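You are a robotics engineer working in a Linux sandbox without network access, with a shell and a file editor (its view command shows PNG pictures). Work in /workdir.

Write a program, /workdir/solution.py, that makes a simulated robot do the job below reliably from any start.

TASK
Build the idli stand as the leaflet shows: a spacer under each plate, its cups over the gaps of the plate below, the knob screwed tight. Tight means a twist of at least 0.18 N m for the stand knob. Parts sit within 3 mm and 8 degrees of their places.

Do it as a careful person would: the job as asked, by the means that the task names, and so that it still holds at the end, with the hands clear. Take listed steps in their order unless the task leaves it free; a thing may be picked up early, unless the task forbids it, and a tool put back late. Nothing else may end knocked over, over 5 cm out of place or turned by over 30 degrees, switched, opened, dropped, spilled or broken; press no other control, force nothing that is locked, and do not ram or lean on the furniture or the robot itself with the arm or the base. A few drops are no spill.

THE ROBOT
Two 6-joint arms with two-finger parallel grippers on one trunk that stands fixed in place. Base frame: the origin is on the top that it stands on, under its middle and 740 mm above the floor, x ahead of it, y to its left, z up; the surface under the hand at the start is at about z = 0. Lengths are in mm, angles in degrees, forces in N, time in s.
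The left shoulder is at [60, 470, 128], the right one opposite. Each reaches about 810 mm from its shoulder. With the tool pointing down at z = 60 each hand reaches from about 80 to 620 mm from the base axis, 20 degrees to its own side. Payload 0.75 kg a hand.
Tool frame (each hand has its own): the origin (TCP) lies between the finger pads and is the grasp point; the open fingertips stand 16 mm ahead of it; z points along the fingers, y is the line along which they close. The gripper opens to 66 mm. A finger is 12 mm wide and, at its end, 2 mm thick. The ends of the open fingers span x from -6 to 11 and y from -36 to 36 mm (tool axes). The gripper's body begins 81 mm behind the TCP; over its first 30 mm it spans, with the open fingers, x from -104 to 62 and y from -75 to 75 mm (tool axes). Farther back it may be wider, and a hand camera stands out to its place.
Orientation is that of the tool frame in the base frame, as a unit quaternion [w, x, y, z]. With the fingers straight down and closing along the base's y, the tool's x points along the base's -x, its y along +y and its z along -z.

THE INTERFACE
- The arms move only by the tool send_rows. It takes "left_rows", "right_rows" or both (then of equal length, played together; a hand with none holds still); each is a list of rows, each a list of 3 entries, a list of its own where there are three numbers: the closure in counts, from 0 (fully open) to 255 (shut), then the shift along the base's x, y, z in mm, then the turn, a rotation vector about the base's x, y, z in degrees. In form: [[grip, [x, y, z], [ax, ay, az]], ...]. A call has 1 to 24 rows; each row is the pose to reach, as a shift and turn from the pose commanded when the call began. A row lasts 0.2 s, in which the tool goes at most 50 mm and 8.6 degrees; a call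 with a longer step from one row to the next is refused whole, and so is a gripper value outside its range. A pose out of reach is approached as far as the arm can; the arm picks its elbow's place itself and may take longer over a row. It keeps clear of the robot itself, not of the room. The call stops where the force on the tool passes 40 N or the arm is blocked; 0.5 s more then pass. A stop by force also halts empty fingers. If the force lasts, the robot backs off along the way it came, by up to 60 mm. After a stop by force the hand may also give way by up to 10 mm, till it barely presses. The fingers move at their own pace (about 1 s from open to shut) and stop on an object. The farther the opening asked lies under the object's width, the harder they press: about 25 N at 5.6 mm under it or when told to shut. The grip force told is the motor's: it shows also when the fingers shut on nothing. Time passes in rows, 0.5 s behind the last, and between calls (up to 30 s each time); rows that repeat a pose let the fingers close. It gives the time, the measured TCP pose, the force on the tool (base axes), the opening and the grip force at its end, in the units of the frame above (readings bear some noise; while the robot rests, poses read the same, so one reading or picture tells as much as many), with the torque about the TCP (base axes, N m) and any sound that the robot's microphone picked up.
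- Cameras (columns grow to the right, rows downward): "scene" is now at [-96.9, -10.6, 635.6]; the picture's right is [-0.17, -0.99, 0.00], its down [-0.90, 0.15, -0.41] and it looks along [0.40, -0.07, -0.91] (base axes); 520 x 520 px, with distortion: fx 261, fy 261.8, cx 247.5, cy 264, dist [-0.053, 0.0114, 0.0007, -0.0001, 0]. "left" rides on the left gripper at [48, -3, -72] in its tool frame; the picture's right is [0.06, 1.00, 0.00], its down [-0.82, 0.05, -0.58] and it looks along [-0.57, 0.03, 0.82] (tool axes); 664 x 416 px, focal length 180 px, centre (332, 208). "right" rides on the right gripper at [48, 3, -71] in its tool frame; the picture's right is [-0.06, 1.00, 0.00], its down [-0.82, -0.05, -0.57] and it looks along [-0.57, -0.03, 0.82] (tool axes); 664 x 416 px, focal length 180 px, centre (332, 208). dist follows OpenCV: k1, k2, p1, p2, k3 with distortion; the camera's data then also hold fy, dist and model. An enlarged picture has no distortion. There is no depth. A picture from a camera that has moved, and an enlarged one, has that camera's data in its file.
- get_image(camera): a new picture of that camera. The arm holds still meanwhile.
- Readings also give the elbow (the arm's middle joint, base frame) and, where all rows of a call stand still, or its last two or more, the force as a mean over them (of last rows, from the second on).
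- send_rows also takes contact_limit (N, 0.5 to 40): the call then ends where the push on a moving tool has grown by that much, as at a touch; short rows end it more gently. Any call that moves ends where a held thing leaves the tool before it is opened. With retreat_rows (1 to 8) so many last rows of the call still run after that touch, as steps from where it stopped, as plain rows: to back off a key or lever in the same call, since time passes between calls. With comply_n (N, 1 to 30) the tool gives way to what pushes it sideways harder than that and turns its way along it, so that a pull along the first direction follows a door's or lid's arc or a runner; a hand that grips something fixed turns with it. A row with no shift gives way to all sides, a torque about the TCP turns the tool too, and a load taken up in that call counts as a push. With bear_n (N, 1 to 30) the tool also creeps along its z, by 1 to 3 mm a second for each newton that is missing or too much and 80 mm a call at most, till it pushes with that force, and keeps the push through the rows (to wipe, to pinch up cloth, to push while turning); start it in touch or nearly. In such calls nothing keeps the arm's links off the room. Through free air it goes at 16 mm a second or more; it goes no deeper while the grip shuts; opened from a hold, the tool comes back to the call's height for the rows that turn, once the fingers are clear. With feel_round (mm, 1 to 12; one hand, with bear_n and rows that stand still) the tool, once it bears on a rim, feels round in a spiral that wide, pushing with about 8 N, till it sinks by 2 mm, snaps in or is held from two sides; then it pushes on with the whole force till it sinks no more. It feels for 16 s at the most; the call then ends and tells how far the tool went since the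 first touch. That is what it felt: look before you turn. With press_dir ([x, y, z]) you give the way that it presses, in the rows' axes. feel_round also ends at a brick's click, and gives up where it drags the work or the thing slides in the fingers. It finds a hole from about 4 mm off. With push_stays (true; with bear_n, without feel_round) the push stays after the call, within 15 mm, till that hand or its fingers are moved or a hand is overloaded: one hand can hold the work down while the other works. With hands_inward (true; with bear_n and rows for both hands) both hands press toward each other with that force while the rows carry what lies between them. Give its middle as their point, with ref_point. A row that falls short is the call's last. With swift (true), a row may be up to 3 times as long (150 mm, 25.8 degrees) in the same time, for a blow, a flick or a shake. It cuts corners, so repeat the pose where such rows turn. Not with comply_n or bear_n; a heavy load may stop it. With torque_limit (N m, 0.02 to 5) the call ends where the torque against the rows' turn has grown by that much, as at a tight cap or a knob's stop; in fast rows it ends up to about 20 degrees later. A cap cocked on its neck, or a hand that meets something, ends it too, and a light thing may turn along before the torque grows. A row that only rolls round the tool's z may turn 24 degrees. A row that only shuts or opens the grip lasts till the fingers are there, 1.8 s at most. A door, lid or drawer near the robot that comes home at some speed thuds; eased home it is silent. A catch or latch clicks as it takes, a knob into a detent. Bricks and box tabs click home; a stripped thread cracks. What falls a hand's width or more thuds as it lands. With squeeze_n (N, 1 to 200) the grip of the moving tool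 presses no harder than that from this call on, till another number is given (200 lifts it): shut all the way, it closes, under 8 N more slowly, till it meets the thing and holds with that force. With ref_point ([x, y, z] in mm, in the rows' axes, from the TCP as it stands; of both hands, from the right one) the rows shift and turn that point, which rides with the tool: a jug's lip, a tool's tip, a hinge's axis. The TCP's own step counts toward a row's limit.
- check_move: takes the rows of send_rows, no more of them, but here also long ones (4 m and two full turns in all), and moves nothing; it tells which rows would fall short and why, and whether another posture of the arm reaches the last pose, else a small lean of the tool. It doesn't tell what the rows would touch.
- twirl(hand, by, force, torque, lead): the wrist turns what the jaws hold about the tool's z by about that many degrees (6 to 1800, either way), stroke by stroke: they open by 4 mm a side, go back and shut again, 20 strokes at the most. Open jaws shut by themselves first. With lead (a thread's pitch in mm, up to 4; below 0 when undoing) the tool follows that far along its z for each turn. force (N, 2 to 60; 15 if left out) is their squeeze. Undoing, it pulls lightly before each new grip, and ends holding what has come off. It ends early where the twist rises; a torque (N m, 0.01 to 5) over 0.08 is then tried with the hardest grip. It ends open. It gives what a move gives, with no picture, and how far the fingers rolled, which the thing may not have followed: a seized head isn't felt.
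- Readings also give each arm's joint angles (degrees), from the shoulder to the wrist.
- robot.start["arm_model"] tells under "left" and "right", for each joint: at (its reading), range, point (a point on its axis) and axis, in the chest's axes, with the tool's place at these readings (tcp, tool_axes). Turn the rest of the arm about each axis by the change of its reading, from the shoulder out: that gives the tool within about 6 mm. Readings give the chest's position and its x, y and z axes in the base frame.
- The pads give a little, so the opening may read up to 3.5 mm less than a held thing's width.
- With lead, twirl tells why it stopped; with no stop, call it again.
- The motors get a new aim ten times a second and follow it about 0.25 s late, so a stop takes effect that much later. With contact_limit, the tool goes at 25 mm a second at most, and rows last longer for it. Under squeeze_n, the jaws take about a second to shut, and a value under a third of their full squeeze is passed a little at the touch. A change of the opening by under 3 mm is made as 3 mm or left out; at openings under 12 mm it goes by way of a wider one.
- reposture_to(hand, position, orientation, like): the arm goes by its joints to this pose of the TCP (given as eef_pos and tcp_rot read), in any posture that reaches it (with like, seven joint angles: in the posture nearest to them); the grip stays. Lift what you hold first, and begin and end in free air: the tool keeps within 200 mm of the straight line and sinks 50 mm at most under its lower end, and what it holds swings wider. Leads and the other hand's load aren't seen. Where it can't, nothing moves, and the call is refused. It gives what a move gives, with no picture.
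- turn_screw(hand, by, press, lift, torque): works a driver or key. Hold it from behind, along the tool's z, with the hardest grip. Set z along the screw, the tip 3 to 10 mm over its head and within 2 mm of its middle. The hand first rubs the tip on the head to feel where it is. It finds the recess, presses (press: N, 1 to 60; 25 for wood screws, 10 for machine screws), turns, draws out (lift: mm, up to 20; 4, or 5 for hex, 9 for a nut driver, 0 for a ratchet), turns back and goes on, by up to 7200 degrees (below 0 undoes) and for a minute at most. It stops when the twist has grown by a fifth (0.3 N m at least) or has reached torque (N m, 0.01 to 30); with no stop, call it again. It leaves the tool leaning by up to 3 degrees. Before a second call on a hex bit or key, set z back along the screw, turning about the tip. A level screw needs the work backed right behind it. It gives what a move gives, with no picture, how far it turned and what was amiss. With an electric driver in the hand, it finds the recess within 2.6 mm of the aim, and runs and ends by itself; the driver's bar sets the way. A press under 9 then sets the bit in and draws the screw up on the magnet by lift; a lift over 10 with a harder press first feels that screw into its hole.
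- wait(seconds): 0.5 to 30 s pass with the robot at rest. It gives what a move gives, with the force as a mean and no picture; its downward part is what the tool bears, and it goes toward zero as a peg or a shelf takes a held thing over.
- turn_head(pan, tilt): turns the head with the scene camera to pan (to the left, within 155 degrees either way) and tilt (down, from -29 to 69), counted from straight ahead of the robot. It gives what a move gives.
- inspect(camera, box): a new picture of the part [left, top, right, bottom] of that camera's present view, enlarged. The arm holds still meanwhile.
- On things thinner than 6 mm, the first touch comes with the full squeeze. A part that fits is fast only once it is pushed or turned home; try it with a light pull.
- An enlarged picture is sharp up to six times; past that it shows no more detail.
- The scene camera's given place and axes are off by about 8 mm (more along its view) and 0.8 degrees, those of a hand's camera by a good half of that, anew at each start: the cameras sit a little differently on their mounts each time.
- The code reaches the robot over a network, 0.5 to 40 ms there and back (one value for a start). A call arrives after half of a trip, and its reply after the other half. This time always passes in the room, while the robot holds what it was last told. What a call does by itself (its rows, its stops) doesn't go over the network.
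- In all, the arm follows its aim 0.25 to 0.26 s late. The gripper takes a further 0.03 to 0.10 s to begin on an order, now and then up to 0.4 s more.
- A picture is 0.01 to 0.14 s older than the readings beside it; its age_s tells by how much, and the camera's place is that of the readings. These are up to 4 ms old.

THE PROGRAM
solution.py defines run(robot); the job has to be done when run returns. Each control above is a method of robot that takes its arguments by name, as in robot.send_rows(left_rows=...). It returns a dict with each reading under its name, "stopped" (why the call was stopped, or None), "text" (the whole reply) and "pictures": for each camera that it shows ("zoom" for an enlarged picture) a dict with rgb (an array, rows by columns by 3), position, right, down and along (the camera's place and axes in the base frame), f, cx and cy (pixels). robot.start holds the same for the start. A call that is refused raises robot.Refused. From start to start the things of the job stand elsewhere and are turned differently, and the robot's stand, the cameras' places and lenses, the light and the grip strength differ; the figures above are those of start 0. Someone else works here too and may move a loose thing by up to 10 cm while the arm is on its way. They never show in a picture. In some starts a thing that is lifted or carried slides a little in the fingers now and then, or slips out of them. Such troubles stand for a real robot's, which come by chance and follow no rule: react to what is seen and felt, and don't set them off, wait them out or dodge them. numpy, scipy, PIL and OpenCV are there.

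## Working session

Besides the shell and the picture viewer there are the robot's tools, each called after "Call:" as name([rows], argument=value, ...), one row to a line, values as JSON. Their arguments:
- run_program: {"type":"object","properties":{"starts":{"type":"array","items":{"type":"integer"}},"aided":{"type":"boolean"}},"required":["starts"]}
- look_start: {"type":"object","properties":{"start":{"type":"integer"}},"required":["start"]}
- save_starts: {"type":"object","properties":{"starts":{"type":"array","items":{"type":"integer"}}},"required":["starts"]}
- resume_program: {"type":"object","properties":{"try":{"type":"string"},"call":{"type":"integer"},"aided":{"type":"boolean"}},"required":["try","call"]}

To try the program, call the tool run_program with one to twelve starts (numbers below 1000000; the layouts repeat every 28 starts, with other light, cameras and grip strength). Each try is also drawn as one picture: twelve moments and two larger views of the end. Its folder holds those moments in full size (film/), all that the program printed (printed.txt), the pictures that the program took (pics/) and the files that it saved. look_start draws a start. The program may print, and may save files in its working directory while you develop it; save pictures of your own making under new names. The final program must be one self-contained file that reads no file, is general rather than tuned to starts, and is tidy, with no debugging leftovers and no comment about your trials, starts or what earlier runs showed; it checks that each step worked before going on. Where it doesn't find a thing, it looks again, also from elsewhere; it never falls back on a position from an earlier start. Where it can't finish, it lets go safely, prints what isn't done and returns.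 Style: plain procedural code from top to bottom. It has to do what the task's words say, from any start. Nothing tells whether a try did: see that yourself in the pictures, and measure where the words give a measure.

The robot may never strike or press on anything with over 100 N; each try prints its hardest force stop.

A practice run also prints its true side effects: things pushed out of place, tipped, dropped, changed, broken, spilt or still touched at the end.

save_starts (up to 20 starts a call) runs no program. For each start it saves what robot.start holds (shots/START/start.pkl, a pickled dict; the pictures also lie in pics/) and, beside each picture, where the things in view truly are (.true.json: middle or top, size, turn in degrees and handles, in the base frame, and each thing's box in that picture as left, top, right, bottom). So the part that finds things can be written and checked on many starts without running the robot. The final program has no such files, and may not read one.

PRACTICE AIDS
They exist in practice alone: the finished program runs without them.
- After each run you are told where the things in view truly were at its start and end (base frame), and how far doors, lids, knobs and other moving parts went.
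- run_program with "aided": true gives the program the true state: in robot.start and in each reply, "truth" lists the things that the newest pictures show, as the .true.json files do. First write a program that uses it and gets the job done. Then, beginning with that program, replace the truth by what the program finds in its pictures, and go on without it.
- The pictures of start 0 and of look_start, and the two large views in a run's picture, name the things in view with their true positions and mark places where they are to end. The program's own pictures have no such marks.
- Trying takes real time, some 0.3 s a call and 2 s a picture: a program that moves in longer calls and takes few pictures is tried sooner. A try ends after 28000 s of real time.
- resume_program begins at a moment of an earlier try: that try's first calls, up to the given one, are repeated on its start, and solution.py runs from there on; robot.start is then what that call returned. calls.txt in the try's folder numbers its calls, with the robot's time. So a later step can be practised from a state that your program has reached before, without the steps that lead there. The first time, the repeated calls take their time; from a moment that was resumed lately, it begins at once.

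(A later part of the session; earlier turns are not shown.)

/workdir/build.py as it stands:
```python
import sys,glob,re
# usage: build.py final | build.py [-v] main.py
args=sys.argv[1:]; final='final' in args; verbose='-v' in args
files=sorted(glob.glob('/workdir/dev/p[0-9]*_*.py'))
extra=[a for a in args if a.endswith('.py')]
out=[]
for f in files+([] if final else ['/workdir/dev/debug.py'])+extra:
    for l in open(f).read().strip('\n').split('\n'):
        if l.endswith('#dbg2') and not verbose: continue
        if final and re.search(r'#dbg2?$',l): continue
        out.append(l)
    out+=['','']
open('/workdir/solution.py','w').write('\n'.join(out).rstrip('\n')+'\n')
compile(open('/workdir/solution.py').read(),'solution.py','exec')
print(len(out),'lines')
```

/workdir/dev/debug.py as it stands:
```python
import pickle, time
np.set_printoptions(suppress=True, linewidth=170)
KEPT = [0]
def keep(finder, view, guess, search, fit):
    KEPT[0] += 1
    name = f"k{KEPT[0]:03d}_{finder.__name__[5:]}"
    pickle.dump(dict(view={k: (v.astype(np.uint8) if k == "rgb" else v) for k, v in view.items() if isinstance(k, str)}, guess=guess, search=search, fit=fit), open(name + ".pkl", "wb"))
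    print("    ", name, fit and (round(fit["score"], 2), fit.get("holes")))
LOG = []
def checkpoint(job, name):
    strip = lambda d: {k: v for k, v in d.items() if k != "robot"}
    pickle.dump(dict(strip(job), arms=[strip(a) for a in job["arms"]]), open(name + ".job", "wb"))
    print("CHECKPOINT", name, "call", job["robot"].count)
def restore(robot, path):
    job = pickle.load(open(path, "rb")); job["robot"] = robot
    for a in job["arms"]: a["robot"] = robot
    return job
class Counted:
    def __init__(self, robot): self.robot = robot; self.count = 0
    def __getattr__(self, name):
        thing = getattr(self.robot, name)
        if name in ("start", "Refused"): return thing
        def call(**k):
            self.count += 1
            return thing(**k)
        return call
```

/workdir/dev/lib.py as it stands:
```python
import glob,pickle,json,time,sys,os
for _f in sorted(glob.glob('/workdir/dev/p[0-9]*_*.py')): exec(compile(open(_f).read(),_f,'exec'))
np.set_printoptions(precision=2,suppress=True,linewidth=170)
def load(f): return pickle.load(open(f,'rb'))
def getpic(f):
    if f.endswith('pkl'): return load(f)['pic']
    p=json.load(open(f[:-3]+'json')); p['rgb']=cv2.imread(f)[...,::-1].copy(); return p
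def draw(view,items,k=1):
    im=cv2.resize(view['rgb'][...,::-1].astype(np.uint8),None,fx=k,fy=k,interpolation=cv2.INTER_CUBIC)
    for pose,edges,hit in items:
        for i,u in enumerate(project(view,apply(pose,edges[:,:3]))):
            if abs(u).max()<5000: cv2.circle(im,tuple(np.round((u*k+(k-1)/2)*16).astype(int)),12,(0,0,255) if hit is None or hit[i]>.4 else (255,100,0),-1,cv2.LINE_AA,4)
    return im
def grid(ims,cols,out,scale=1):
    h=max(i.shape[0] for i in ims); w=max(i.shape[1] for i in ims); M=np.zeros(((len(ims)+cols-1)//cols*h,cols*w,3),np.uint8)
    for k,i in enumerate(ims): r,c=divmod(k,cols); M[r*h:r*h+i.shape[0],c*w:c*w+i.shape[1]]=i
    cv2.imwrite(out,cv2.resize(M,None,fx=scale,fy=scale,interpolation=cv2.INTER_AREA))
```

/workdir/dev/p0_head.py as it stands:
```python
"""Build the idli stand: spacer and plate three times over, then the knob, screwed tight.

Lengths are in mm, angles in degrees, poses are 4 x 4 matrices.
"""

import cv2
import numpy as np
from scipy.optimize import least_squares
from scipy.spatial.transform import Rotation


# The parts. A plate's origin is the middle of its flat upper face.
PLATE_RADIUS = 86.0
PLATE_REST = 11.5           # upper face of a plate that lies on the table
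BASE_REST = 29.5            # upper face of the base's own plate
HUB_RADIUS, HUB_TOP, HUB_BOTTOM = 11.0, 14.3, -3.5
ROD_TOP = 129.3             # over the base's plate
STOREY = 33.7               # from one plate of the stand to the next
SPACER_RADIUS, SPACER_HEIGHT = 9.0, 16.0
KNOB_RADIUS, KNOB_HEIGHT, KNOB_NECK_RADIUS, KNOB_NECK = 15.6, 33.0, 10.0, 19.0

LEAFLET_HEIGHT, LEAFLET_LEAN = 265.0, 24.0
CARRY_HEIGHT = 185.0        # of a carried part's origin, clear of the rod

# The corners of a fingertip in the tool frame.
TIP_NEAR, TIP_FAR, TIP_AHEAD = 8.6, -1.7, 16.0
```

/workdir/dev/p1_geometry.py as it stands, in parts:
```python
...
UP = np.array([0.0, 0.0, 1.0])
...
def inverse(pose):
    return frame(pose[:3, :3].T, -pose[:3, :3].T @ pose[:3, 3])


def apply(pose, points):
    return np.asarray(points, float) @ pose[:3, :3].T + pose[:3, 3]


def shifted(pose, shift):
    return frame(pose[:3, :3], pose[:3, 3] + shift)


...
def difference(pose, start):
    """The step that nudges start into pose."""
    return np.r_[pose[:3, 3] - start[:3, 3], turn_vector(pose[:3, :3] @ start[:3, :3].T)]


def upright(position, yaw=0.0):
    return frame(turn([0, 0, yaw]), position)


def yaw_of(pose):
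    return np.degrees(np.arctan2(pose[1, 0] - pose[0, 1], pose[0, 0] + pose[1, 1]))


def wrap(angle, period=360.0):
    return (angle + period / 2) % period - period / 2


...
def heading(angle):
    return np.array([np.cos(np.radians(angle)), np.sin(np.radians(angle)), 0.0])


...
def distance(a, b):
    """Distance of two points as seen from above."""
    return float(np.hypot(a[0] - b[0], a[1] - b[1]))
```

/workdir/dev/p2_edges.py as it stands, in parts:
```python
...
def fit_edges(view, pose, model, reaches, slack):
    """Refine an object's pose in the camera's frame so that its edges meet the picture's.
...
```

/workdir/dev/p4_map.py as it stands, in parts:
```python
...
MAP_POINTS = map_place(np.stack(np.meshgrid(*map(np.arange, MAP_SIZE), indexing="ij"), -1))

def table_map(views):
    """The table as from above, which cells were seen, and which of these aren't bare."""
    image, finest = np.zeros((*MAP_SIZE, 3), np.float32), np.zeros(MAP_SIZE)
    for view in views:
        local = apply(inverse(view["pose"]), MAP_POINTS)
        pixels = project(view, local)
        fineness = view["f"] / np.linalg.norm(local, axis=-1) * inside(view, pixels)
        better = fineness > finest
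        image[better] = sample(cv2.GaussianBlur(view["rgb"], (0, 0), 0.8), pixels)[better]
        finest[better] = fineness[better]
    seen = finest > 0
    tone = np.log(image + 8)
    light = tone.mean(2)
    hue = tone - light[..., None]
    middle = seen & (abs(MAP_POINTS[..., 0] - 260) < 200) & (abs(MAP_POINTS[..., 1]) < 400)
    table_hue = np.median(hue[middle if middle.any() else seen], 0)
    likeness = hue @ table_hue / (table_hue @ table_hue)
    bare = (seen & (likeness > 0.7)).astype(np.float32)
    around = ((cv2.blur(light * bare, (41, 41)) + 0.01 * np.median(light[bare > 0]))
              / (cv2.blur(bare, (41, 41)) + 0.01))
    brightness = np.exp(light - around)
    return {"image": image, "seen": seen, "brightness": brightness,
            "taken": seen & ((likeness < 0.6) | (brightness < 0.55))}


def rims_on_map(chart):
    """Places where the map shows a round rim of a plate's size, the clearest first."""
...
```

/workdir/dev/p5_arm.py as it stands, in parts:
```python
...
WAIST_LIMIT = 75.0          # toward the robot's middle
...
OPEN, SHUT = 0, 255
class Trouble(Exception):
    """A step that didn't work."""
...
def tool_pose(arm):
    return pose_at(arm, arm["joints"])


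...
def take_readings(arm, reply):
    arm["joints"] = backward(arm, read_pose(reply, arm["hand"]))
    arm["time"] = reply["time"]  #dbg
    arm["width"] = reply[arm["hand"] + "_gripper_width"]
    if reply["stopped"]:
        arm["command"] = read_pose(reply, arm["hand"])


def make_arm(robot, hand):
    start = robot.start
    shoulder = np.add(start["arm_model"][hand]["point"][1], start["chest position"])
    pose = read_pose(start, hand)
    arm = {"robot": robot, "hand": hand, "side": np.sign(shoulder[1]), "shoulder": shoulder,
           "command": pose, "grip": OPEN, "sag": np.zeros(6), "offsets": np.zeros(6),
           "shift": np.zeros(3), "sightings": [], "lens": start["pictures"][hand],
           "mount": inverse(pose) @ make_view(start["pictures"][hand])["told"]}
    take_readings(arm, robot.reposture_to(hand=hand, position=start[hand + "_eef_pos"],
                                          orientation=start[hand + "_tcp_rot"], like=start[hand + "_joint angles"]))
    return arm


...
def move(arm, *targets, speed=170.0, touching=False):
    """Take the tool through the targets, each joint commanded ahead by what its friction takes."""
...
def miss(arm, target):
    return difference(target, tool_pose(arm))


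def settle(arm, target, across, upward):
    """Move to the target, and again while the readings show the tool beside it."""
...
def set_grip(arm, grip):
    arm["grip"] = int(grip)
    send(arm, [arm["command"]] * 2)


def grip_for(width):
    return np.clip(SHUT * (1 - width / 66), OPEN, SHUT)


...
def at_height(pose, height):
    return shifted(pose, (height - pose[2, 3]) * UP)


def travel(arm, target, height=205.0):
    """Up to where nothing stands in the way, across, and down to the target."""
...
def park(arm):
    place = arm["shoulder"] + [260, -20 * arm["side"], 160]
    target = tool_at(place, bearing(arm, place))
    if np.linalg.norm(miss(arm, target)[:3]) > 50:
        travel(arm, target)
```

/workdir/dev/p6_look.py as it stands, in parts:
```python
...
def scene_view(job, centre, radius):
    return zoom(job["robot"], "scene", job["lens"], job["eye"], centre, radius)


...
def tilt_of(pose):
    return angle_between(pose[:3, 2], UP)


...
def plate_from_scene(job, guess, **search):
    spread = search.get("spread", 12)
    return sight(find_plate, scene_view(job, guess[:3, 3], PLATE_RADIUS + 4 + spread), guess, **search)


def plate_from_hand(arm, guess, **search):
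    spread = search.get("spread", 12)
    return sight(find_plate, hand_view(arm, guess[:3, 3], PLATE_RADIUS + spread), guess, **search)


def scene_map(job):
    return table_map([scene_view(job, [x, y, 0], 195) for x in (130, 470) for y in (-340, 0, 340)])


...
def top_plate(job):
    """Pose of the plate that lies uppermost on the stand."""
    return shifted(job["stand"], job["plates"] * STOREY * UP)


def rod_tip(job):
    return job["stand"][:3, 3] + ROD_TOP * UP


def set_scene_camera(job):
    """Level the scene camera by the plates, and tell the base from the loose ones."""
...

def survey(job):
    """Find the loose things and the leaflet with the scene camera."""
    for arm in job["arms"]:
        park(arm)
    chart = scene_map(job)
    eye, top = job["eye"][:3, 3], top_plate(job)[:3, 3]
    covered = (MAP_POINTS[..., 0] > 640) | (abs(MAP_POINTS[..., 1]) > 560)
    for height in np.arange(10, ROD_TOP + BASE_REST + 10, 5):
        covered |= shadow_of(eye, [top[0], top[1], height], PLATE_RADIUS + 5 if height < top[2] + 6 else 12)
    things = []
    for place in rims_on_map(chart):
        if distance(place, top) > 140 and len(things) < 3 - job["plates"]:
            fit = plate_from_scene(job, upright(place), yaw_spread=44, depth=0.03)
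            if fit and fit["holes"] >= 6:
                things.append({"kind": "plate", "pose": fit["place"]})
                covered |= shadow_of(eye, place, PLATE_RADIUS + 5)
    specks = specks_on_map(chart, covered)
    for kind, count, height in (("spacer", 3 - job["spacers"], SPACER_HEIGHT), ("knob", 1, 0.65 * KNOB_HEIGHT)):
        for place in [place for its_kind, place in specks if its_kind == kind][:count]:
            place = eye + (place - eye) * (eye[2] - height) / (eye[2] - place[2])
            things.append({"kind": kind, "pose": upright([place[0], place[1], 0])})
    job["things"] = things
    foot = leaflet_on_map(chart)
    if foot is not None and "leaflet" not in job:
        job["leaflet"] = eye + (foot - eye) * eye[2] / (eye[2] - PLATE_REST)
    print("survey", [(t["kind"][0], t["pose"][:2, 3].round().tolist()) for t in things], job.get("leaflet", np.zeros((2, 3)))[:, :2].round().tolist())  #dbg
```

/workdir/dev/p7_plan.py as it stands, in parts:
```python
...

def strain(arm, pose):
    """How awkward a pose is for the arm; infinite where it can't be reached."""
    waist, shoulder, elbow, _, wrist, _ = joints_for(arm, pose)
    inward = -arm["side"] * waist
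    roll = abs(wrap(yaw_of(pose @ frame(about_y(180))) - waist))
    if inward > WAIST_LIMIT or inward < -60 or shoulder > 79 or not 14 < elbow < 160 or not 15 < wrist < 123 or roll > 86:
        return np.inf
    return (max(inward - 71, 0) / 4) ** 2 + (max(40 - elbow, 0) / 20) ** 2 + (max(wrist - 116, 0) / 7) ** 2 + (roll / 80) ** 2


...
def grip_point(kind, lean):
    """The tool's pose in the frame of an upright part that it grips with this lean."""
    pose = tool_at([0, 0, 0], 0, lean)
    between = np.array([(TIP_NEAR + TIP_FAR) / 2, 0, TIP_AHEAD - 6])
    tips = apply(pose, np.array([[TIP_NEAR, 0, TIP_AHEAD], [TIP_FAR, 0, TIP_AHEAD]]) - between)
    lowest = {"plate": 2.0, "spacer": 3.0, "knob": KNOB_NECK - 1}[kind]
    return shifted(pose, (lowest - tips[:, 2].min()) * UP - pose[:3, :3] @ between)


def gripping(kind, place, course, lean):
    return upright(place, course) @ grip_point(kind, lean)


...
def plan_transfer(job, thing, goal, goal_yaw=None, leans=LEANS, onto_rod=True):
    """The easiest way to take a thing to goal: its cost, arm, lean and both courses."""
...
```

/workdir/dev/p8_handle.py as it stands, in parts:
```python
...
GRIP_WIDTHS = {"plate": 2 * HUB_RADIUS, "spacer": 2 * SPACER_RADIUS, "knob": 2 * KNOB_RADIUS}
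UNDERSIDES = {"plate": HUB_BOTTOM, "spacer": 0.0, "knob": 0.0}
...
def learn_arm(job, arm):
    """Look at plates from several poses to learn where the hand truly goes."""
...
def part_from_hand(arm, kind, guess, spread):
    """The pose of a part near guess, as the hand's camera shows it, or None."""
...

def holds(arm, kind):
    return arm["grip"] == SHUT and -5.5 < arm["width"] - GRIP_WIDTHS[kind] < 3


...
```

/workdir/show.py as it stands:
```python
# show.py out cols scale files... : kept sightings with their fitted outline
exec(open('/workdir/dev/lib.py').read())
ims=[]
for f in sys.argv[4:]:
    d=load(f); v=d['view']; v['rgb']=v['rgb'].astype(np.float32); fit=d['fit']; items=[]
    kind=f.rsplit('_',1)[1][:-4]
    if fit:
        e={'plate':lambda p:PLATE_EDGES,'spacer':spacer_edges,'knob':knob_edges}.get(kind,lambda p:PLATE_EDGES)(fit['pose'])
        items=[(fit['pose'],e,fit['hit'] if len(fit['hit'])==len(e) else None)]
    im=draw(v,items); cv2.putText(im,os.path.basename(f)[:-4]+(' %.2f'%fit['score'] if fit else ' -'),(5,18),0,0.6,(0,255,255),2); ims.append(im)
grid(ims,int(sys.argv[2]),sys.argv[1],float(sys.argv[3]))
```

```bash
cd /workdir; python3 - <<'E'
def sub(f,a,b):
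    s=open(f).read(); assert a in s,(f,a); open(f,'w').write(s.replace(a,b))
sub('dev/p0_head.py','11.0, 14.3, -3.5','11.0, 14.0, -4.0')
sub('dev/p0_head.py','STOREY = 33.7 ','STOREY = 34.0 ')
sub('dev/p0_head.py','PLATE_REST = 11.5 ','PLATE_REST = 12.0 ')
sub('dev/p0_head.py','BASE_REST = 29.5 ','BASE_REST = 30.0 ')
sub('dev/p0_head.py','ROD_TOP = 129.3 ','ROD_TOP = 129.0 ')
sub('dev/p4_map.py','''def table_map(views):
    """The table as from above, which cells were seen, and which of these aren't bare."""''','''def table_map(views, height=PLATE_REST):
    """The level plane at this height as from above, which cells were seen, and which aren't bare."""''')
sub('dev/p4_map.py','apply(inverse(view["pose"]), MAP_POINTS)','apply(inverse(view["pose"]), MAP_POINTS + (height - PLATE_REST) * UP)')
sub('dev/p6_look.py','''def scene_map(job):
    return table_map([scene_view(job, [x, y, 0], 195) for x in (130, 470) for y in (-340, 0, 340)])
''','''def scene_map(job):
    return table_map([scene_view(job, [x, y, 0], 195) for x in (130, 470) for y in (-340, 0, 340)])
''')
sub('dev/p6_look.py','''def survey(job):''','''def stand_guesses(job, plates):
    """Where the top of the stand may be with so many plates on it: as last seen, else wherever a rim shows."""
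    top = upright(job["stand"][:3, 3] + plates * STOREY * UP, yaw_of(job["stand"]) + 45 * plates)
    yield top
    chart = table_map([scene_view(job, top[:3, 3], 230)], top[2, 3])
    for place in [place for place in rims_on_map(chart) if distance(place, top[:3, 3]) < 150][:2]:
        yield upright([place[0], place[1], top[2, 3]])


def find_stand(job, *counts):
    """Measure the stand anew; counts are the numbers of plates that may be on it, the likeliest first."""
    for guesses in zip(*(stand_guesses(job, count) for count in counts)):
        for guess in guesses:
            fit = plate_from_scene(job, guess, yaw_spread=44, depth=0.03)
            if not fit:
                continue
            top = fit["place"]
            storeys = (top[2, 3] - BASE_REST) / STOREY
            print("  stand", top[:3, 3].round(1), round(yaw_of(top) % 90, 1), round(tilt_of(top), 2), fit["holes"], round(fit["score"], 2))  #dbg
            if round(storeys) in counts and abs(storeys - round(storeys)) < 0.13 and tilt_of(top) < 3:
                job["plates"] = round(storeys)
                yaw = yaw_of(top) - 45 * job["plates"]
                job["stand"] = upright(top[:3, 3] - job["plates"] * STOREY * UP, yaw)
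                return
    raise Trouble("the stand wasn't found upright")


def spacer_shows(job):
    """Whether the scene camera shows a spacer on the top plate's hub."""
    seat = shifted(top_plate(job), HUB_TOP * UP)
    view = scene_view(job, seat[:3, 3], 30)
    scores = [fit_edges(view, inverse(view["pose"]) @ shifted(seat, rise * UP), spacer_edges, (1, 0.7, 0.5), (0.7, 0.3))["score"]
              for rise in (-2, -1, 0, 1, 2)]
    keep(find_spacer, view, seat, {}, None)  #dbg
    print("  spacer shows", np.round(scores, 2))  #dbg
    return max(scores) > 0.25


def survey(job):''')
sub('dev/p7_plan.py','''np.array([(TIP_NEAR + TIP_FAR) / 2, 0, TIP_AHEAD - 6])''','''np.array([0 if kind == "knob" else (TIP_NEAR + TIP_FAR) / 2, 0, TIP_AHEAD - 6])''')
sub('dev/p5_arm.py','''"grip": OPEN, "sag"''','''"grip": OPEN, "load": None, "sag"''')
s=open('dev/p8_handle.py').read()
a=s.index('def holds(')
s=s[:a]+'''def holds(arm):
    load = arm["load"]
    return bool(load) and -6 < arm["width"] - GRIP_WIDTHS[load["kind"]] < 3


def load_pose(arm):
    return tool_pose(arm) @ arm["load"]["held"]


def look_at_load(arm):
    """Measure how the held part sits between the fingers; gives by how much that has changed."""
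    load = arm["load"]
    for spread in (5, 14):
        pose = part_from_hand(arm, load["kind"], load_pose(arm), spread) if holds(arm) else None
        if pose is not None:
            change = difference(pose, load_pose(arm))
            load["held"] = inverse(tool_pose(arm)) @ pose
            print("  held", load["kind"], arm["width"], change.round(2))  #dbg
            return change
    raise Trouble(f"the {load['kind']} doesn't show between the fingers")


def take(plan):
    """Pick up the plan's thing."""
    arm, thing, kind = plan["arm"], plan["thing"], plan["thing"]["kind"]
    rest = PLATE_REST if kind == "plate" else 0.0
    place = np.r_[thing["pose"][:2, 3], rest]
    arm["grip"] = OPEN
    for rise, spread in ((75, 16), (24, 7)):
        travel(arm, shifted(gripping(kind, place, plan["course"], plan["lean"]), rise * UP))
        pose = part_from_hand(arm, kind, upright(place, yaw_of(thing["pose"])), spread)
        if pose is None:
            raise Trouble(f"the {kind} isn't where it was seen")
        print("  saw", kind, (pose[:3, 3] - place).round(2), round(tilt_of(pose), 2))  #dbg
        thing["pose"] = pose
        eye = (tool_pose(arm) @ arm["mount"])[:3, 3]
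        height = pose[2, 3] if kind == "plate" else rest + np.clip(pose[2, 3] - rest, -3, 3) / 2
        place = eye + (pose[:3, 3] - eye) * (eye[2] - height) / (eye[2] - pose[2, 3])
    grasp = gripping(kind, place, plan["course"], plan["lean"])
    move(arm, shifted(grasp, 7 * UP), speed=60)
    settle(arm, grasp, 1.0 if kind == "knob" else 1.6, 1.0)
    home = upright(place, yaw_of(thing["pose"]))
    arm["load"] = {"kind": kind, "home": home, "held": inverse(tool_pose(arm)) @ home}
    set_grip(arm, SHUT)
    if not holds(arm):
        raise Trouble(f"the fingers missed the {kind}")
    move(arm, shifted(tool_pose(arm), 25 * UP), speed=60)


def let_go(arm):
    """Open the fingers and rise straight up."""
    set_grip(arm, grip_for(arm["width"] + 24))
    arm["load"] = None
    pose = tool_pose(arm)
    move(arm, shifted(pose, 20 * UP), at_height(pose, max(pose[2, 3] + 25, 205)), speed=120)


def set_down(arm, place):
    """Put the held part on the table at a pose."""
    target = place @ inverse(arm["load"]["held"])
    travel(arm, shifted(target, 12 * UP))
    move(arm, shifted(target, -1.5 * UP), speed=25, touching=True)
    let_go(arm)


def end_yaw(plan):
    """The held part's yaw when the tool has the plan's last course."""
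    load = plan["arm"]["load"]
    return yaw_of(gripping(load["kind"], [0, 0, 0], plan["end course"], plan["lean"]) @ load["held"])


def tip_for(job, arm):
    """The rod's tip, measured in the same frame as the held part."""
    if arm["load"]["kind"] == "plate":
        fit = plate_from_scene(job, load_pose(arm), spread=8, yaw_spread=4, depth=0.03)
        if not fit:
            raise Trouble("the held plate doesn't show")
        print("  scene-arm", difference(fit["place"], load_pose(arm)).round(2), fit["holes"], round(fit["score"], 2))  #dbg
        return rod_tip(job) + load_pose(arm)[:3, 3] - fit["place"][:3, 3]
    fit = plate_from_hand(arm, top_plate(job), spread=10, yaw_spread=8, depth=0.03)
    if not fit:
        raise Trouble("the stand isn't where it was seen")
    tip = apply(fit["place"], (ROD_TOP - job["plates"] * STOREY) * UP)
    print("  rod", (tip - rod_tip(job)).round(2), round(tilt_of(fit["place"]), 2), fit["holes"], round(fit["score"], 2))  #dbg
    return tip


def tool_over(arm, tip, yaw, gap):
    """The tool's pose that has the held part's underside gap mm over the rod's tip."""
    load = arm["load"]
    return upright(tip + (gap - UNDERSIDES[load["kind"]]) * UP, yaw) @ inverse(load["held"])


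def feed_onto_rod(job, arm, yaw):
    """Bring the held part's bore over the rod and feed it on; gives the place of the rod's tip."""
    hover = tool_over(arm, rod_tip(job), yaw, 20)
    travel(arm, hover, max(205, hover[2, 3]))
    for attempt in range(7):
        look_at_load(arm)
        tip = tip_for(job, arm) + (1.7 * heading(137 * attempt) if attempt > 2 else 0)
        if not np.isfinite(strain(arm, tool_over(arm, tip, yaw, 11), 1.0)):
            break
        move(arm, tool_over(arm, tip, yaw, 11), speed=40)
        settle(arm, tool_over(arm, tip, yaw, 5), 1.0, 2.5)
        move(arm, tool_over(arm, tip, yaw, -9), speed=20, touching=True)
        short = -miss(arm, tool_over(arm, tip, yaw, -9))[2]
        print("  fed", miss(arm, tool_over(arm, tip, yaw, -9)).round(2))  #dbg
        if short < 4:
            change = look_at_load(arm)
            if short + change[2] < 5 and np.hypot(*change[3:5]) < 5:
                return tip
        move(arm, shifted(tool_pose(arm), 22 * UP), speed=40, touching=True)
    raise Trouble(f"the {arm['load']['kind']} doesn't go onto the rod")


def slide_home(job, arm, tip, yaw):
    """Lower the held part along the rod, as far as the gripper's body lets it, and let go."""
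    load = arm["load"]
    seat = job["plates"] * STOREY + HUB_TOP + (SPACER_HEIGHT if load["kind"] == "plate" else 0)
    room = 72 + np.linalg.norm(load["held"][:3, 3]) - UNDERSIDES[load["kind"]]
    end = tool_over(arm, tip, yaw, -min(ROD_TOP - seat - 1.5, room))
    move(arm, end, speed=45, touching=True)
    print("  down", miss(arm, end).round(2))  #dbg
    let_go(arm)

'''
open('dev/p8_handle.py','w').write(s)
sub('dev/p7_plan.py','def strain(arm, pose):','def strain(arm, pose, leeway=0.0):')
sub('dev/p7_plan.py','''    if inward > WAIST_LIMIT or inward < -60 or shoulder > 79 or not 14 < elbow < 160 or not 15 < wrist < 123 or roll > 86:
        return np.inf
''','''    beyond = max(inward - WAIST_LIMIT, -60 - inward, shoulder - 79, elbow - 160, (14 - elbow) / 8,
                 15 - wrist, (wrist - 123) / 2, (roll - 86) / 20)
    if beyond > leeway:
        return np.inf
''')
E
cat > dev/p9_job.py <<'E'

# ---------------------------------------------------------------- the job

def loose(job, kind):
    """The loose things of a kind, those next to the stand first."""
    return sorted((thing for thing in job["things"] if thing["kind"] == kind),
                  key=lambda thing: distance(thing["pose"][:3, 3], rod_tip(job)))


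def forget(job, thing):
    job["things"] = [other for other in job["things"] if other is not thing]


def add_part(job, kind):
    """Put the next spacer or plate on the rod."""
    yaw = yaw_of(top_plate(job)) + 45 if kind == "plate" else None
    plans = (plan_transfer(job, thing, rod_tip(job), yaw) for thing in loose(job, kind))
    plan = next((plan for plan in plans if np.isfinite(plan["cost"])), None)
    if plan is None:
        raise Trouble(f"no {kind} was found within reach")
    arm = plan["arm"]
    print(kind, arm["hand"], plan["lean"], round(plan["course"]), round(plan["end course"]), round(plan["cost"], 1), "t", arm["time"])  #dbg
    take(plan)
    if kind == "plate":
        look_at_load(arm)
        find_stand(job, job["plates"])
        yaw = end_yaw(plan) + wrap(yaw_of(top_plate(job)) + 45 - end_yaw(plan), 90)
    else:
        yaw = end_yaw(plan)
    slide_home(job, arm, feed_onto_rod(job, arm, yaw), yaw)
    forget(job, plan["thing"])
    park(arm)

E
python3 - <<'E'
def sub(f,a,b):
    s=open(f).read(); assert a in s,(f,a); open(f,'w').write(s.replace(a,b))
sub('/workdir/dev/p6_look.py','''    return shifted(job["stand"], job["plates"] * STOREY * UP)''','''    return job["stand"] @ upright(job["plates"] * STOREY * UP, 45 * job["plates"])''')
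E
cat > dev/x1.py <<'E'
def run(robot):
    robot = Counted(robot)
    job = {"robot": robot, "arms": [make_arm(robot, h) for h in ("left", "right")], "plates": 0, "spacers": 0, "things": []}
    for arm in job["arms"]: park(arm)
    set_scene_camera(job)
    survey(job)
    for arm in job["arms"]: learn_arm(job, arm)
    for _ in range(10):
        if job["plates"] == 3: break
        kind = "plate" if job["spacers"] > job["plates"] else "spacer"
        try:
            add_part(job, kind)
            find_stand(job, job["plates"] + (kind == "plate"))
            spacer_shows(job)
            job["spacers"] += kind == "spacer"
        except Trouble as e:
            print("TROUBLE", e)
            for arm in job["arms"]:
                if holds(arm): set_down(arm, arm["load"]["home"])
                elif arm["load"]: let_go(arm)
            survey(job)
    checkpoint(job, "stack")
E
python3 build.py dev/x1.py
```

```text
1283 lines
```

Call:
run_program(starts=[12])

```text
start 12: the program ran to its end; ended at 239 s after 197 calls; force stops 0; side effects: none; picture: runs/011_start12/film.png
truly, at the start (base frame, mm): idli stand base middle [206.0, 31.0, 79.0], turned -86.0 degrees; spacer middle [358.0, 101.0, 8.0], turned -10.0 degrees; idli plate middle [61.0, 258.0, 13.0], turned 80.0 degrees; spacer middle [377.0, 179.0, 8.0], turned 42.0 degrees; idli plate middle [110.0, -276.0, 13.0], turned -101.0 degrees; spacer middle [318.0, 263.0, 8.0], turned 117.0 degrees; idli plate middle [429.0, -153.0, 13.0], turned -115.0 degrees; stand knob middle [234.0, 238.0, 17.0], turned -37.0 degrees; leaflet middle [513.0, 237.0, 133.0], turned -91.0 degrees
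truly, at the end (base frame, mm): idli stand base middle [207.0, 31.0, 79.0], turned -86.0 degrees; spacer middle [206.0, 31.0, 52.0], turned -55.0 degrees; idli plate middle [207.0, 31.0, 65.0], turned 49.0 degrees; spacer middle [207.0, 31.0, 86.0], turned -25.0 degrees; idli plate middle [207.0, 31.0, 133.0], turned -131.0 degrees; spacer middle [207.0, 31.0, 120.0], turned 74.0 degrees; idli plate middle [208.0, 31.0, 99.0], turned -85.0 degrees; stand knob middle [234.0, 238.0, 17.0], turned -37.0 degrees; leaflet middle [513.0, 237.0, 133.0], turned -91.0 degrees
0.18]
     k044_spacer (0.65, None)
  held spacer 16.4 [ 0.02 -0.13 -0.09 -0.03  0.05 -0.  ]
  down [-0.7   0.02 -0.53 -0.08 -0.1  -0.5 ]
     k045_plate (0.78, 12)
  stand [203.   42.9  63.9] 49.5 0.05 12 0.78
     k046_spacer None
  spacer shows [0.28 0.38 0.39 0.26 0.22]
plate right 8 62 91 0.5 t 56.0
     k047_plate (0.71, 12)
  saw plate [ 0.25 -0.09  0.86] 0.18
     k048_plate (0.59, 10)
  saw plate [ 0.2  -0.04 -0.27] 0.2
     k049_plate (0.39, 5)
  held plate 21.3 [ 0.23  0.17  1.63  0.1   0.02 -0.94]
     k050_plate (0.78, 12)
  stand [202.9  42.9  63.9] 49.5 0.03 12 0.78
     k051_plate (0.39, 5)
  held plate 21.3 [ 0.02  0.01 -0.02  0.02  0.01  0.05]
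     k052_plate (0.56, 7)
  scene-arm [-0.16 -0.34  1.03 -0.23  0.32 -0.1 ] 7 0.56
  fed [-0.26  0.21  2.26  0.08 -0.05  0.1 ]
     k053_plate (0.4, 5)
  held plate 21.3 [-0.    0.   -0.01  0.01  0.02  0.01]
  down [-0.2   0.68 -0.84 -0.08  0.18 -0.1 ]
     k054_plate (0.78, 12)
  stand [203.   42.9  98.3] 4.6 0.01 12 0.78
     k055_spacer None
  spacer shows [0.12 0.12 0.12 0.12 0.1 ]
spacer left 0 -28 -71 0.3 t 148.0
     k056_spacer (0.41, None)
  saw spacer [0.99 0.76 2.05] 0.48
     k057_spacer (0.55, None)
  saw spacer [-0.1  -0.01  0.58] 0.51
     k058_spacer (0.58, None)
  held spacer 16.4 [-0.12  0.07  0.96 -0.41 -0.13 -0.  ]
     k059_plate (0.54, 8)
  rod [-0.21  0.56 -0.74] 0.38 8 0.54
  fed [-0.12 -0.4   2.39 -0.15 -0.11  0.06]
     k060_spacer (0.56, None)
  held spacer 16.4 [ 0.   -0.03 -0.06 -0.05  0.01  0.  ]
  down [-0.22 -0.28  0.82 -0.09 -0.25 -0.06]
     k061_plate (0.78, 12)
  stand [203.   42.9  98.2] 4.6 0.05 12 0.78
     k062_spacer None
  spacer shows [0.26 0.41 0.41 0.23 0.2 ]
plate right 0 77 48 2.5 t 178.4
     k063_plate (0.75, 12)
  saw plate [ 0.25 -0.13 -0.8 ] 0.23
     k064_plate (0.66, 11)
  saw plate [ 0.2  -0.18  0.04] 0.1
     k065_plate (0.4, 5)
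  held plate 21.3 [ 0.29  0.59  1.82  0.55 -0.22 -0.06]
     k066_plate (0.79, 12)
  stand [203.   42.9  98.3] 4.6 0.02 12 0.79
     k067_plate (0.39, 5)
  held plate 21.3 [-0.05  0.01 -0.02 -0.07  0.01  0.02]
     k068_plate (0.46, 4)
  scene-arm [-0.26 -0.59  0.29 -0.3   0.27 -0.32] 4 0.46
  fed [ 0.34 -0.39  0.39  0.02 -0.13  0.35]
     k069_plate (0.35, 4)
  held plate 21.3 [ 0.01  0.01  0.01 -0.02  0.06 -0.02]
  down [ 0.03 -0.21 -0.6   0.04 -0.22  0.35]
     k070_plate (0.77, 12)
  stand [202.5  43.2 132.4] 49.3 0.06 12 0.77
     k071_spacer None
  spacer shows [0.13 0.13 0.17 0.17 0.17]
CHECKPOINT stack call 197
```

```bash
cd /workdir; grep -vE "^rim|^speck|^     k0|calib" runs/011_start12/printed.txt | cut -c1-170 | head -120; tail -2 runs/011_start12/calls.txt
```

```text
level [([424.7, -140.8, 11.8], np.float64(0.04)), ([56.1, 270.3, 12.1], np.float64(0.1)), ([106.1, -264.3, 12.1], np.float64(0.01)), ([201.8, 43.1, 30.2], np.float64(0.05
survey [('p', [106.0, -264.0]), ('p', [56.0, 271.0]), ('p', [425.0, -141.0]), ('s', [372.0, 191.0]), ('s', [312.0, 275.0]), ('s', [353.0, 113.0]), ('k', [230.0, 250.0])] 
spacer left 8 -51 -92 0.5 t 34.6
  saw spacer [1.26 0.58 1.39] 0.4
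  saw spacer [0.34 0.63 0.44] 0.45
  held spacer 16.8 [-0.69  0.32  0.53  0.34  0.35 -0.  ]
  rod [-0.05 -0.17 -0.73] 0.11 12 0.7
  fed [-0.56 -0.17 -0.59  0.04  0.15 -0.06]
  held spacer 16.8 [ 0.02  0.11  0.1   0.14 -0.06  0.  ]
  down [-0.59  0.09 -1.25  0.26  0.12 -0.29]
  stand [202.   41.5  30.3] 4.3 0.03 12 0.81
  spacer shows [0.36 0.39 0.38 0.25 0.21]
plate left -22 -1 -32 5.6 t 88.1
  saw plate [0.22 0.23 0.08] 0.36
  saw plate [ 0.36 -0.13 -0.12] 0.42
  held plate 21.0 [ 0.21  0.37  0.86  0.17 -0.46 -0.03]
  stand [202.4  41.7  29.8] 4.3 0.07 12 0.79
  held plate 21.0 [-0.08  0.1   0.04  0.04 -0.03 -0.  ]
  scene-arm [-0.39 -0.71  0.42  0.14  0.63  0.28] 6 0.53
  fed [ 0.25 -0.73  1.57  0.17 -0.   -0.27]
  held plate 21.0 [-0.   -0.02 -0.05  0.03  0.03 -0.03]
  down [-0.65 -1.07 -0.23 -0.05 -0.07 -0.3 ]
  stand [202.5  42.8  64.3] 49.5 0.06 12 0.76
  spacer shows [0.12 0.1  0.1  0.1  0.07]
spacer left 22 -12 -82 1.8 t 119.1
  saw spacer [1.32 2.16 1.64] 0.72
  saw spacer [-0.25 -0.08  0.59] 0.74
  held spacer 16.4 [-0.16  0.43  0.82 -0.67  0.41  0.  ]
  rod [ 0.73  0.93 -0.69] 0.34 6 0.41
  fed [-0.17 -0.19  0.48  0.01  0.02 -0.18]
  held spacer 16.4 [ 0.02 -0.13 -0.09 -0.03  0.05 -0.  ]
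  down [-0.7   0.02 -0.53 -0.08 -0.1  -0.5 ]
  stand [203.   42.9  63.9] 49.5 0.05 12 0.78
  spacer shows [0.28 0.38 0.39 0.26 0.22]
plate right 8 62 91 0.5 t 56.0
  saw plate [ 0.25 -0.09  0.86] 0.18
  saw plate [ 0.2  -0.04 -0.27] 0.2
  held plate 21.3 [ 0.23  0.17  1.63  0.1   0.02 -0.94]
  stand [202.9  42.9  63.9] 49.5 0.03 12 0.78
  held plate 21.3 [ 0.02  0.01 -0.02  0.02  0.01  0.05]
  scene-arm [-0.16 -0.34  1.03 -0.23  0.32 -0.1 ] 7 0.56
  fed [-0.26  0.21  2.26  0.08 -0.05  0.1 ]
  held plate 21.3 [-0.    0.   -0.01  0.01  0.02  0.01]
  down [-0.2   0.68 -0.84 -0.08  0.18 -0.1 ]
  stand [203.   42.9  98.3] 4.6 0.01 12 0.78
  spacer shows [0.12 0.12 0.12 0.12 0.1 ]
spacer left 0 -28 -71 0.3 t 148.0
  saw spacer [0.99 0.76 2.05] 0.48
  saw spacer [-0.1  -0.01  0.58] 0.51
  held spacer 16.4 [-0.12  0.07  0.96 -0.41 -0.13 -0.  ]
  rod [-0.21  0.56 -0.74] 0.38 8 0.54
  fed [-0.12 -0.4   2.39 -0.15 -0.11  0.06]
  held spacer 16.4 [ 0.   -0.03 -0.06 -0.05  0.01  0.  ]
  down [-0.22 -0.28  0.82 -0.09 -0.25 -0.06]
  stand [203.   42.9  98.2] 4.6 0.05 12 0.78
  spacer shows [0.26 0.41 0.41 0.23 0.2 ]
plate right 0 77 48 2.5 t 178.4
  saw plate [ 0.25 -0.13 -0.8 ] 0.23
  saw plate [ 0.2  -0.18  0.04] 0.1
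  held plate 21.3 [ 0.29  0.59  1.82  0.55 -0.22 -0.06]
  stand [203.   42.9  98.3] 4.6 0.02 12 0.79
  held plate 21.3 [-0.05  0.01 -0.02 -0.07  0.01  0.02]
  scene-arm [-0.26 -0.59  0.29 -0.3   0.27 -0.32] 4 0.46
  fed [ 0.34 -0.39  0.39  0.02 -0.13  0.35]
  held plate 21.3 [ 0.01  0.01  0.01 -0.02  0.06 -0.02]
  down [ 0.03 -0.21 -0.6   0.04 -0.22  0.35]
  stand [202.5  43.2 132.4] 49.3 0.06 12 0.77
  spacer shows [0.13 0.13 0.17 0.17 0.17]
CHECKPOINT stack call 197
196 238.5 s inspect
197 238.7 s inspect
```

```bash
cd /workdir; cat > dev/x2.py <<'E'
def run(robot):
    robot = Counted(robot)
    job = restore(robot, "/workdir/runs/011_start12/stack.job")
    thing = loose(job, "knob")[0]
    plan = plan_transfer(job, thing, rod_tip(job), leans=(0,))
    arm = plan["arm"]; h = arm["hand"]
    print(h, plan["course"], plan["end course"], plan["cost"])
    take(plan)
    yaw = end_yaw(plan)
    hover = tool_over(arm, rod_tip(job), yaw, 20)
    travel(arm, hover, max(205, hover[2, 3]))
    look_at_load(arm); tip = tip_for(job, arm)
    move(arm, tool_over(arm, tip, yaw, 11), speed=40)
    settle(arm, tool_over(arm, tip, yaw, 5), 1.0, 2.5)
    for g in (-4, -9, -13):
        move(arm, tool_over(arm, tip, yaw, g), speed=20, touching=True)
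        print("gap", g, (-miss(arm, tool_over(arm, tip, yaw, 0))).round(2))
    look_at_load(arm)
    checkpoint(job, "knob")
    for k in range(3):
        r = robot.twirl(hand=h, by=360, force=15, torque=0.25, lead=1.25)
        print(r["text"].split("left_eef_pos")[0], r["stopped"], r["time"])
        take_readings(arm, r)
        print("after", (-miss(arm, tool_over(arm, tip, yaw, 0))).round(2), r[h + "_gripper_width"], r[h + "_force"], r[h + "_moment"])
        keep(find_spacer, scene_view(job, tip, 100), np.eye(4), {}, None)
    print(r["text"])
E
python3 build.py dev/x2.py
```

```text
1287 lines
```

Call:
resume_program(try="011_start12", call=197, aided=true)

```text
start 12: the program ran to its end; ended at 350 s after 25 calls; force stops 0; side effects: none; picture: runs/012_start12/film.png
truly, at the start (base frame, mm): idli stand base middle [206.0, 31.0, 79.0], turned -86.0 degrees; spacer middle [358.0, 101.0, 8.0], turned -10.0 degrees; idli plate middle [61.0, 258.0, 13.0], turned 80.0 degrees; spacer middle [377.0, 179.0, 8.0], turned 42.0 degrees; idli plate middle [110.0, -276.0, 13.0], turned -101.0 degrees; spacer middle [318.0, 263.0, 8.0], turned 117.0 degrees; idli plate middle [429.0, -153.0, 13.0], turned -115.0 degrees; stand knob middle [234.0, 238.0, 17.0], turned -37.0 degrees; leaflet middle [513.0, 237.0, 133.0], turned -91.0 degrees
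truly, at the end (base frame, mm): idli stand base middle [210.0, 31.0, 79.0], turned -117.0 degrees; spacer middle [209.0, 31.0, 52.0], turned -87.0 degrees; idli plate middle [210.0, 31.0, 65.0], turned 18.0 degrees; spacer middle [210.0, 31.0, 86.0], turned -57.0 degrees; idli plate middle [210.0, 31.0, 133.0], turned -162.0 degrees; spacer middle [210.0, 31.0, 120.0], turned 43.0 degrees; idli plate middle [210.0, 31.0, 99.0], turned -117.0 degrees; stand knob middle [210.0, 31.0, 166.0], turned -52.0 degrees; leaflet middle [513.0, 237.0, 133.0], turned -91.0 degrees
left -52.3824074075756 -71.53985289040756 0.2934874824682453
     k001_knob (0.49, None)
  saw knob [-0.44  0.4  -0.9 ] 0.14
     k002_knob (0.49, None)
  saw knob [ 0.84  0.2  -1.19] 0.06
     k003_knob (0.44, None)
  held knob 30.1 [ 1.52 -1.77 -1.58 -0.96 -0.31 -0.  ]
     k004_plate (0.5, 8)
  rod [ 0.29  0.39 -0.92] 0.35 8 0.5
gap -4 [-0.15 -0.68 -4.15  0.05  0.13  0.04]
gap -9 [-0.14 -0.8  -7.45  0.05  0.13  0.07]
gap -13 [ 0.25 -0.42 -8.92 -0.5  -0.03  0.1 ]
     k005_knob (0.42, None)
  held knob 30.1 [-1.38  2.02  2.52 -0.2   0.17 -0.  ]
CHECKPOINT knob call 19
time: 288.4
 None 288.4
after [-1.86 -0.41 -5.53 -0.05 -0.48  2.21] 47.6 [0.7, -0.1, 0.5] [0.02, 0.04, 0.01]
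     k006_spacer None
time: 318.7
 None 318.7
after [-1.94 -0.33 -9.61  0.14 -0.47  3.07] 47.6 [0.9, -0.9, 0.8] [0.06, 0.01, 0.03]
     k007_spacer None
time: 350.1
 None 350.1
after [  0.22   2.9  -19.14   0.45  -0.71   4.88] 47.2 [1.0, -1.4, 0.4] [0.03, 0.01, 0.0]
     k008_spacer None
time: 350.1
left_eef_pos: [206.4, 23.9, 170.2]
left_tcp_rot: [0.023, 0.577, 0.816, 0.022]
left_force: [1.0, -1.4, 0.4]
left_mean force: [0.78, -1.71, -0.34]
left_moment: [0.03, 0.01, 0.0]
left_gripper_width: 47.2
left_gripper_force: 0.1
left_joint angles: [73.3, 22.0, 0.0, 70.7, -3.5, 86.8, 3.0]
left_elbow: [107.9, 309.0, 383.9]
right_eef_pos: [319.1, -468.6, 290.5]
right_tcp_rot: [-0.019, -0.026, 0.999, -0.028]
right_force: [-0.2, -0.5, -0.7]
right_mean force: [-0.03, -0.04, 0.1]
right_moment: [0.01, 0.01, 0.02]
right_gripper_width: 45.1
right_gripper_force: 0.1
right_joint angles: [2.7, -16.5, 0.0, 95.4, -3.2, 103.2, -1.0]
right_elbow: [32.0, -470.9, 433.0]
chest position: [-0.0, 0.0, 128.1]
chest axes: [[1.0, 0.0, 0.0], [0.0, 1.0, 0.0], [0.0, 0.0, 1.0]]
head pan, tilt: [0.1, 62.9]
fingers rolled: 360.0
strokes: 4
```

```bash
cd /workdir; R=runs/012_start12; cat $R/calls.txt | tail -12; python3 show.py /tmp/g.png 3 0.95 $R/k001* $R/k002* $R/k003* $R/k005* $R/k004* $R/k006* $R/k007* $R/k008*
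```

```text
211 254.7 s send_rows
212 255.6 s send_rows
213 256.7 s send_rows
214 257.8 s send_rows
215 258.9 s send_rows
216 258.9 s inspect
217 288.4 s twirl
218 288.4 s inspect
219 318.7 s twirl
220 318.7 s inspect
221 350.1 s twirl
222 350.1 s inspect
```

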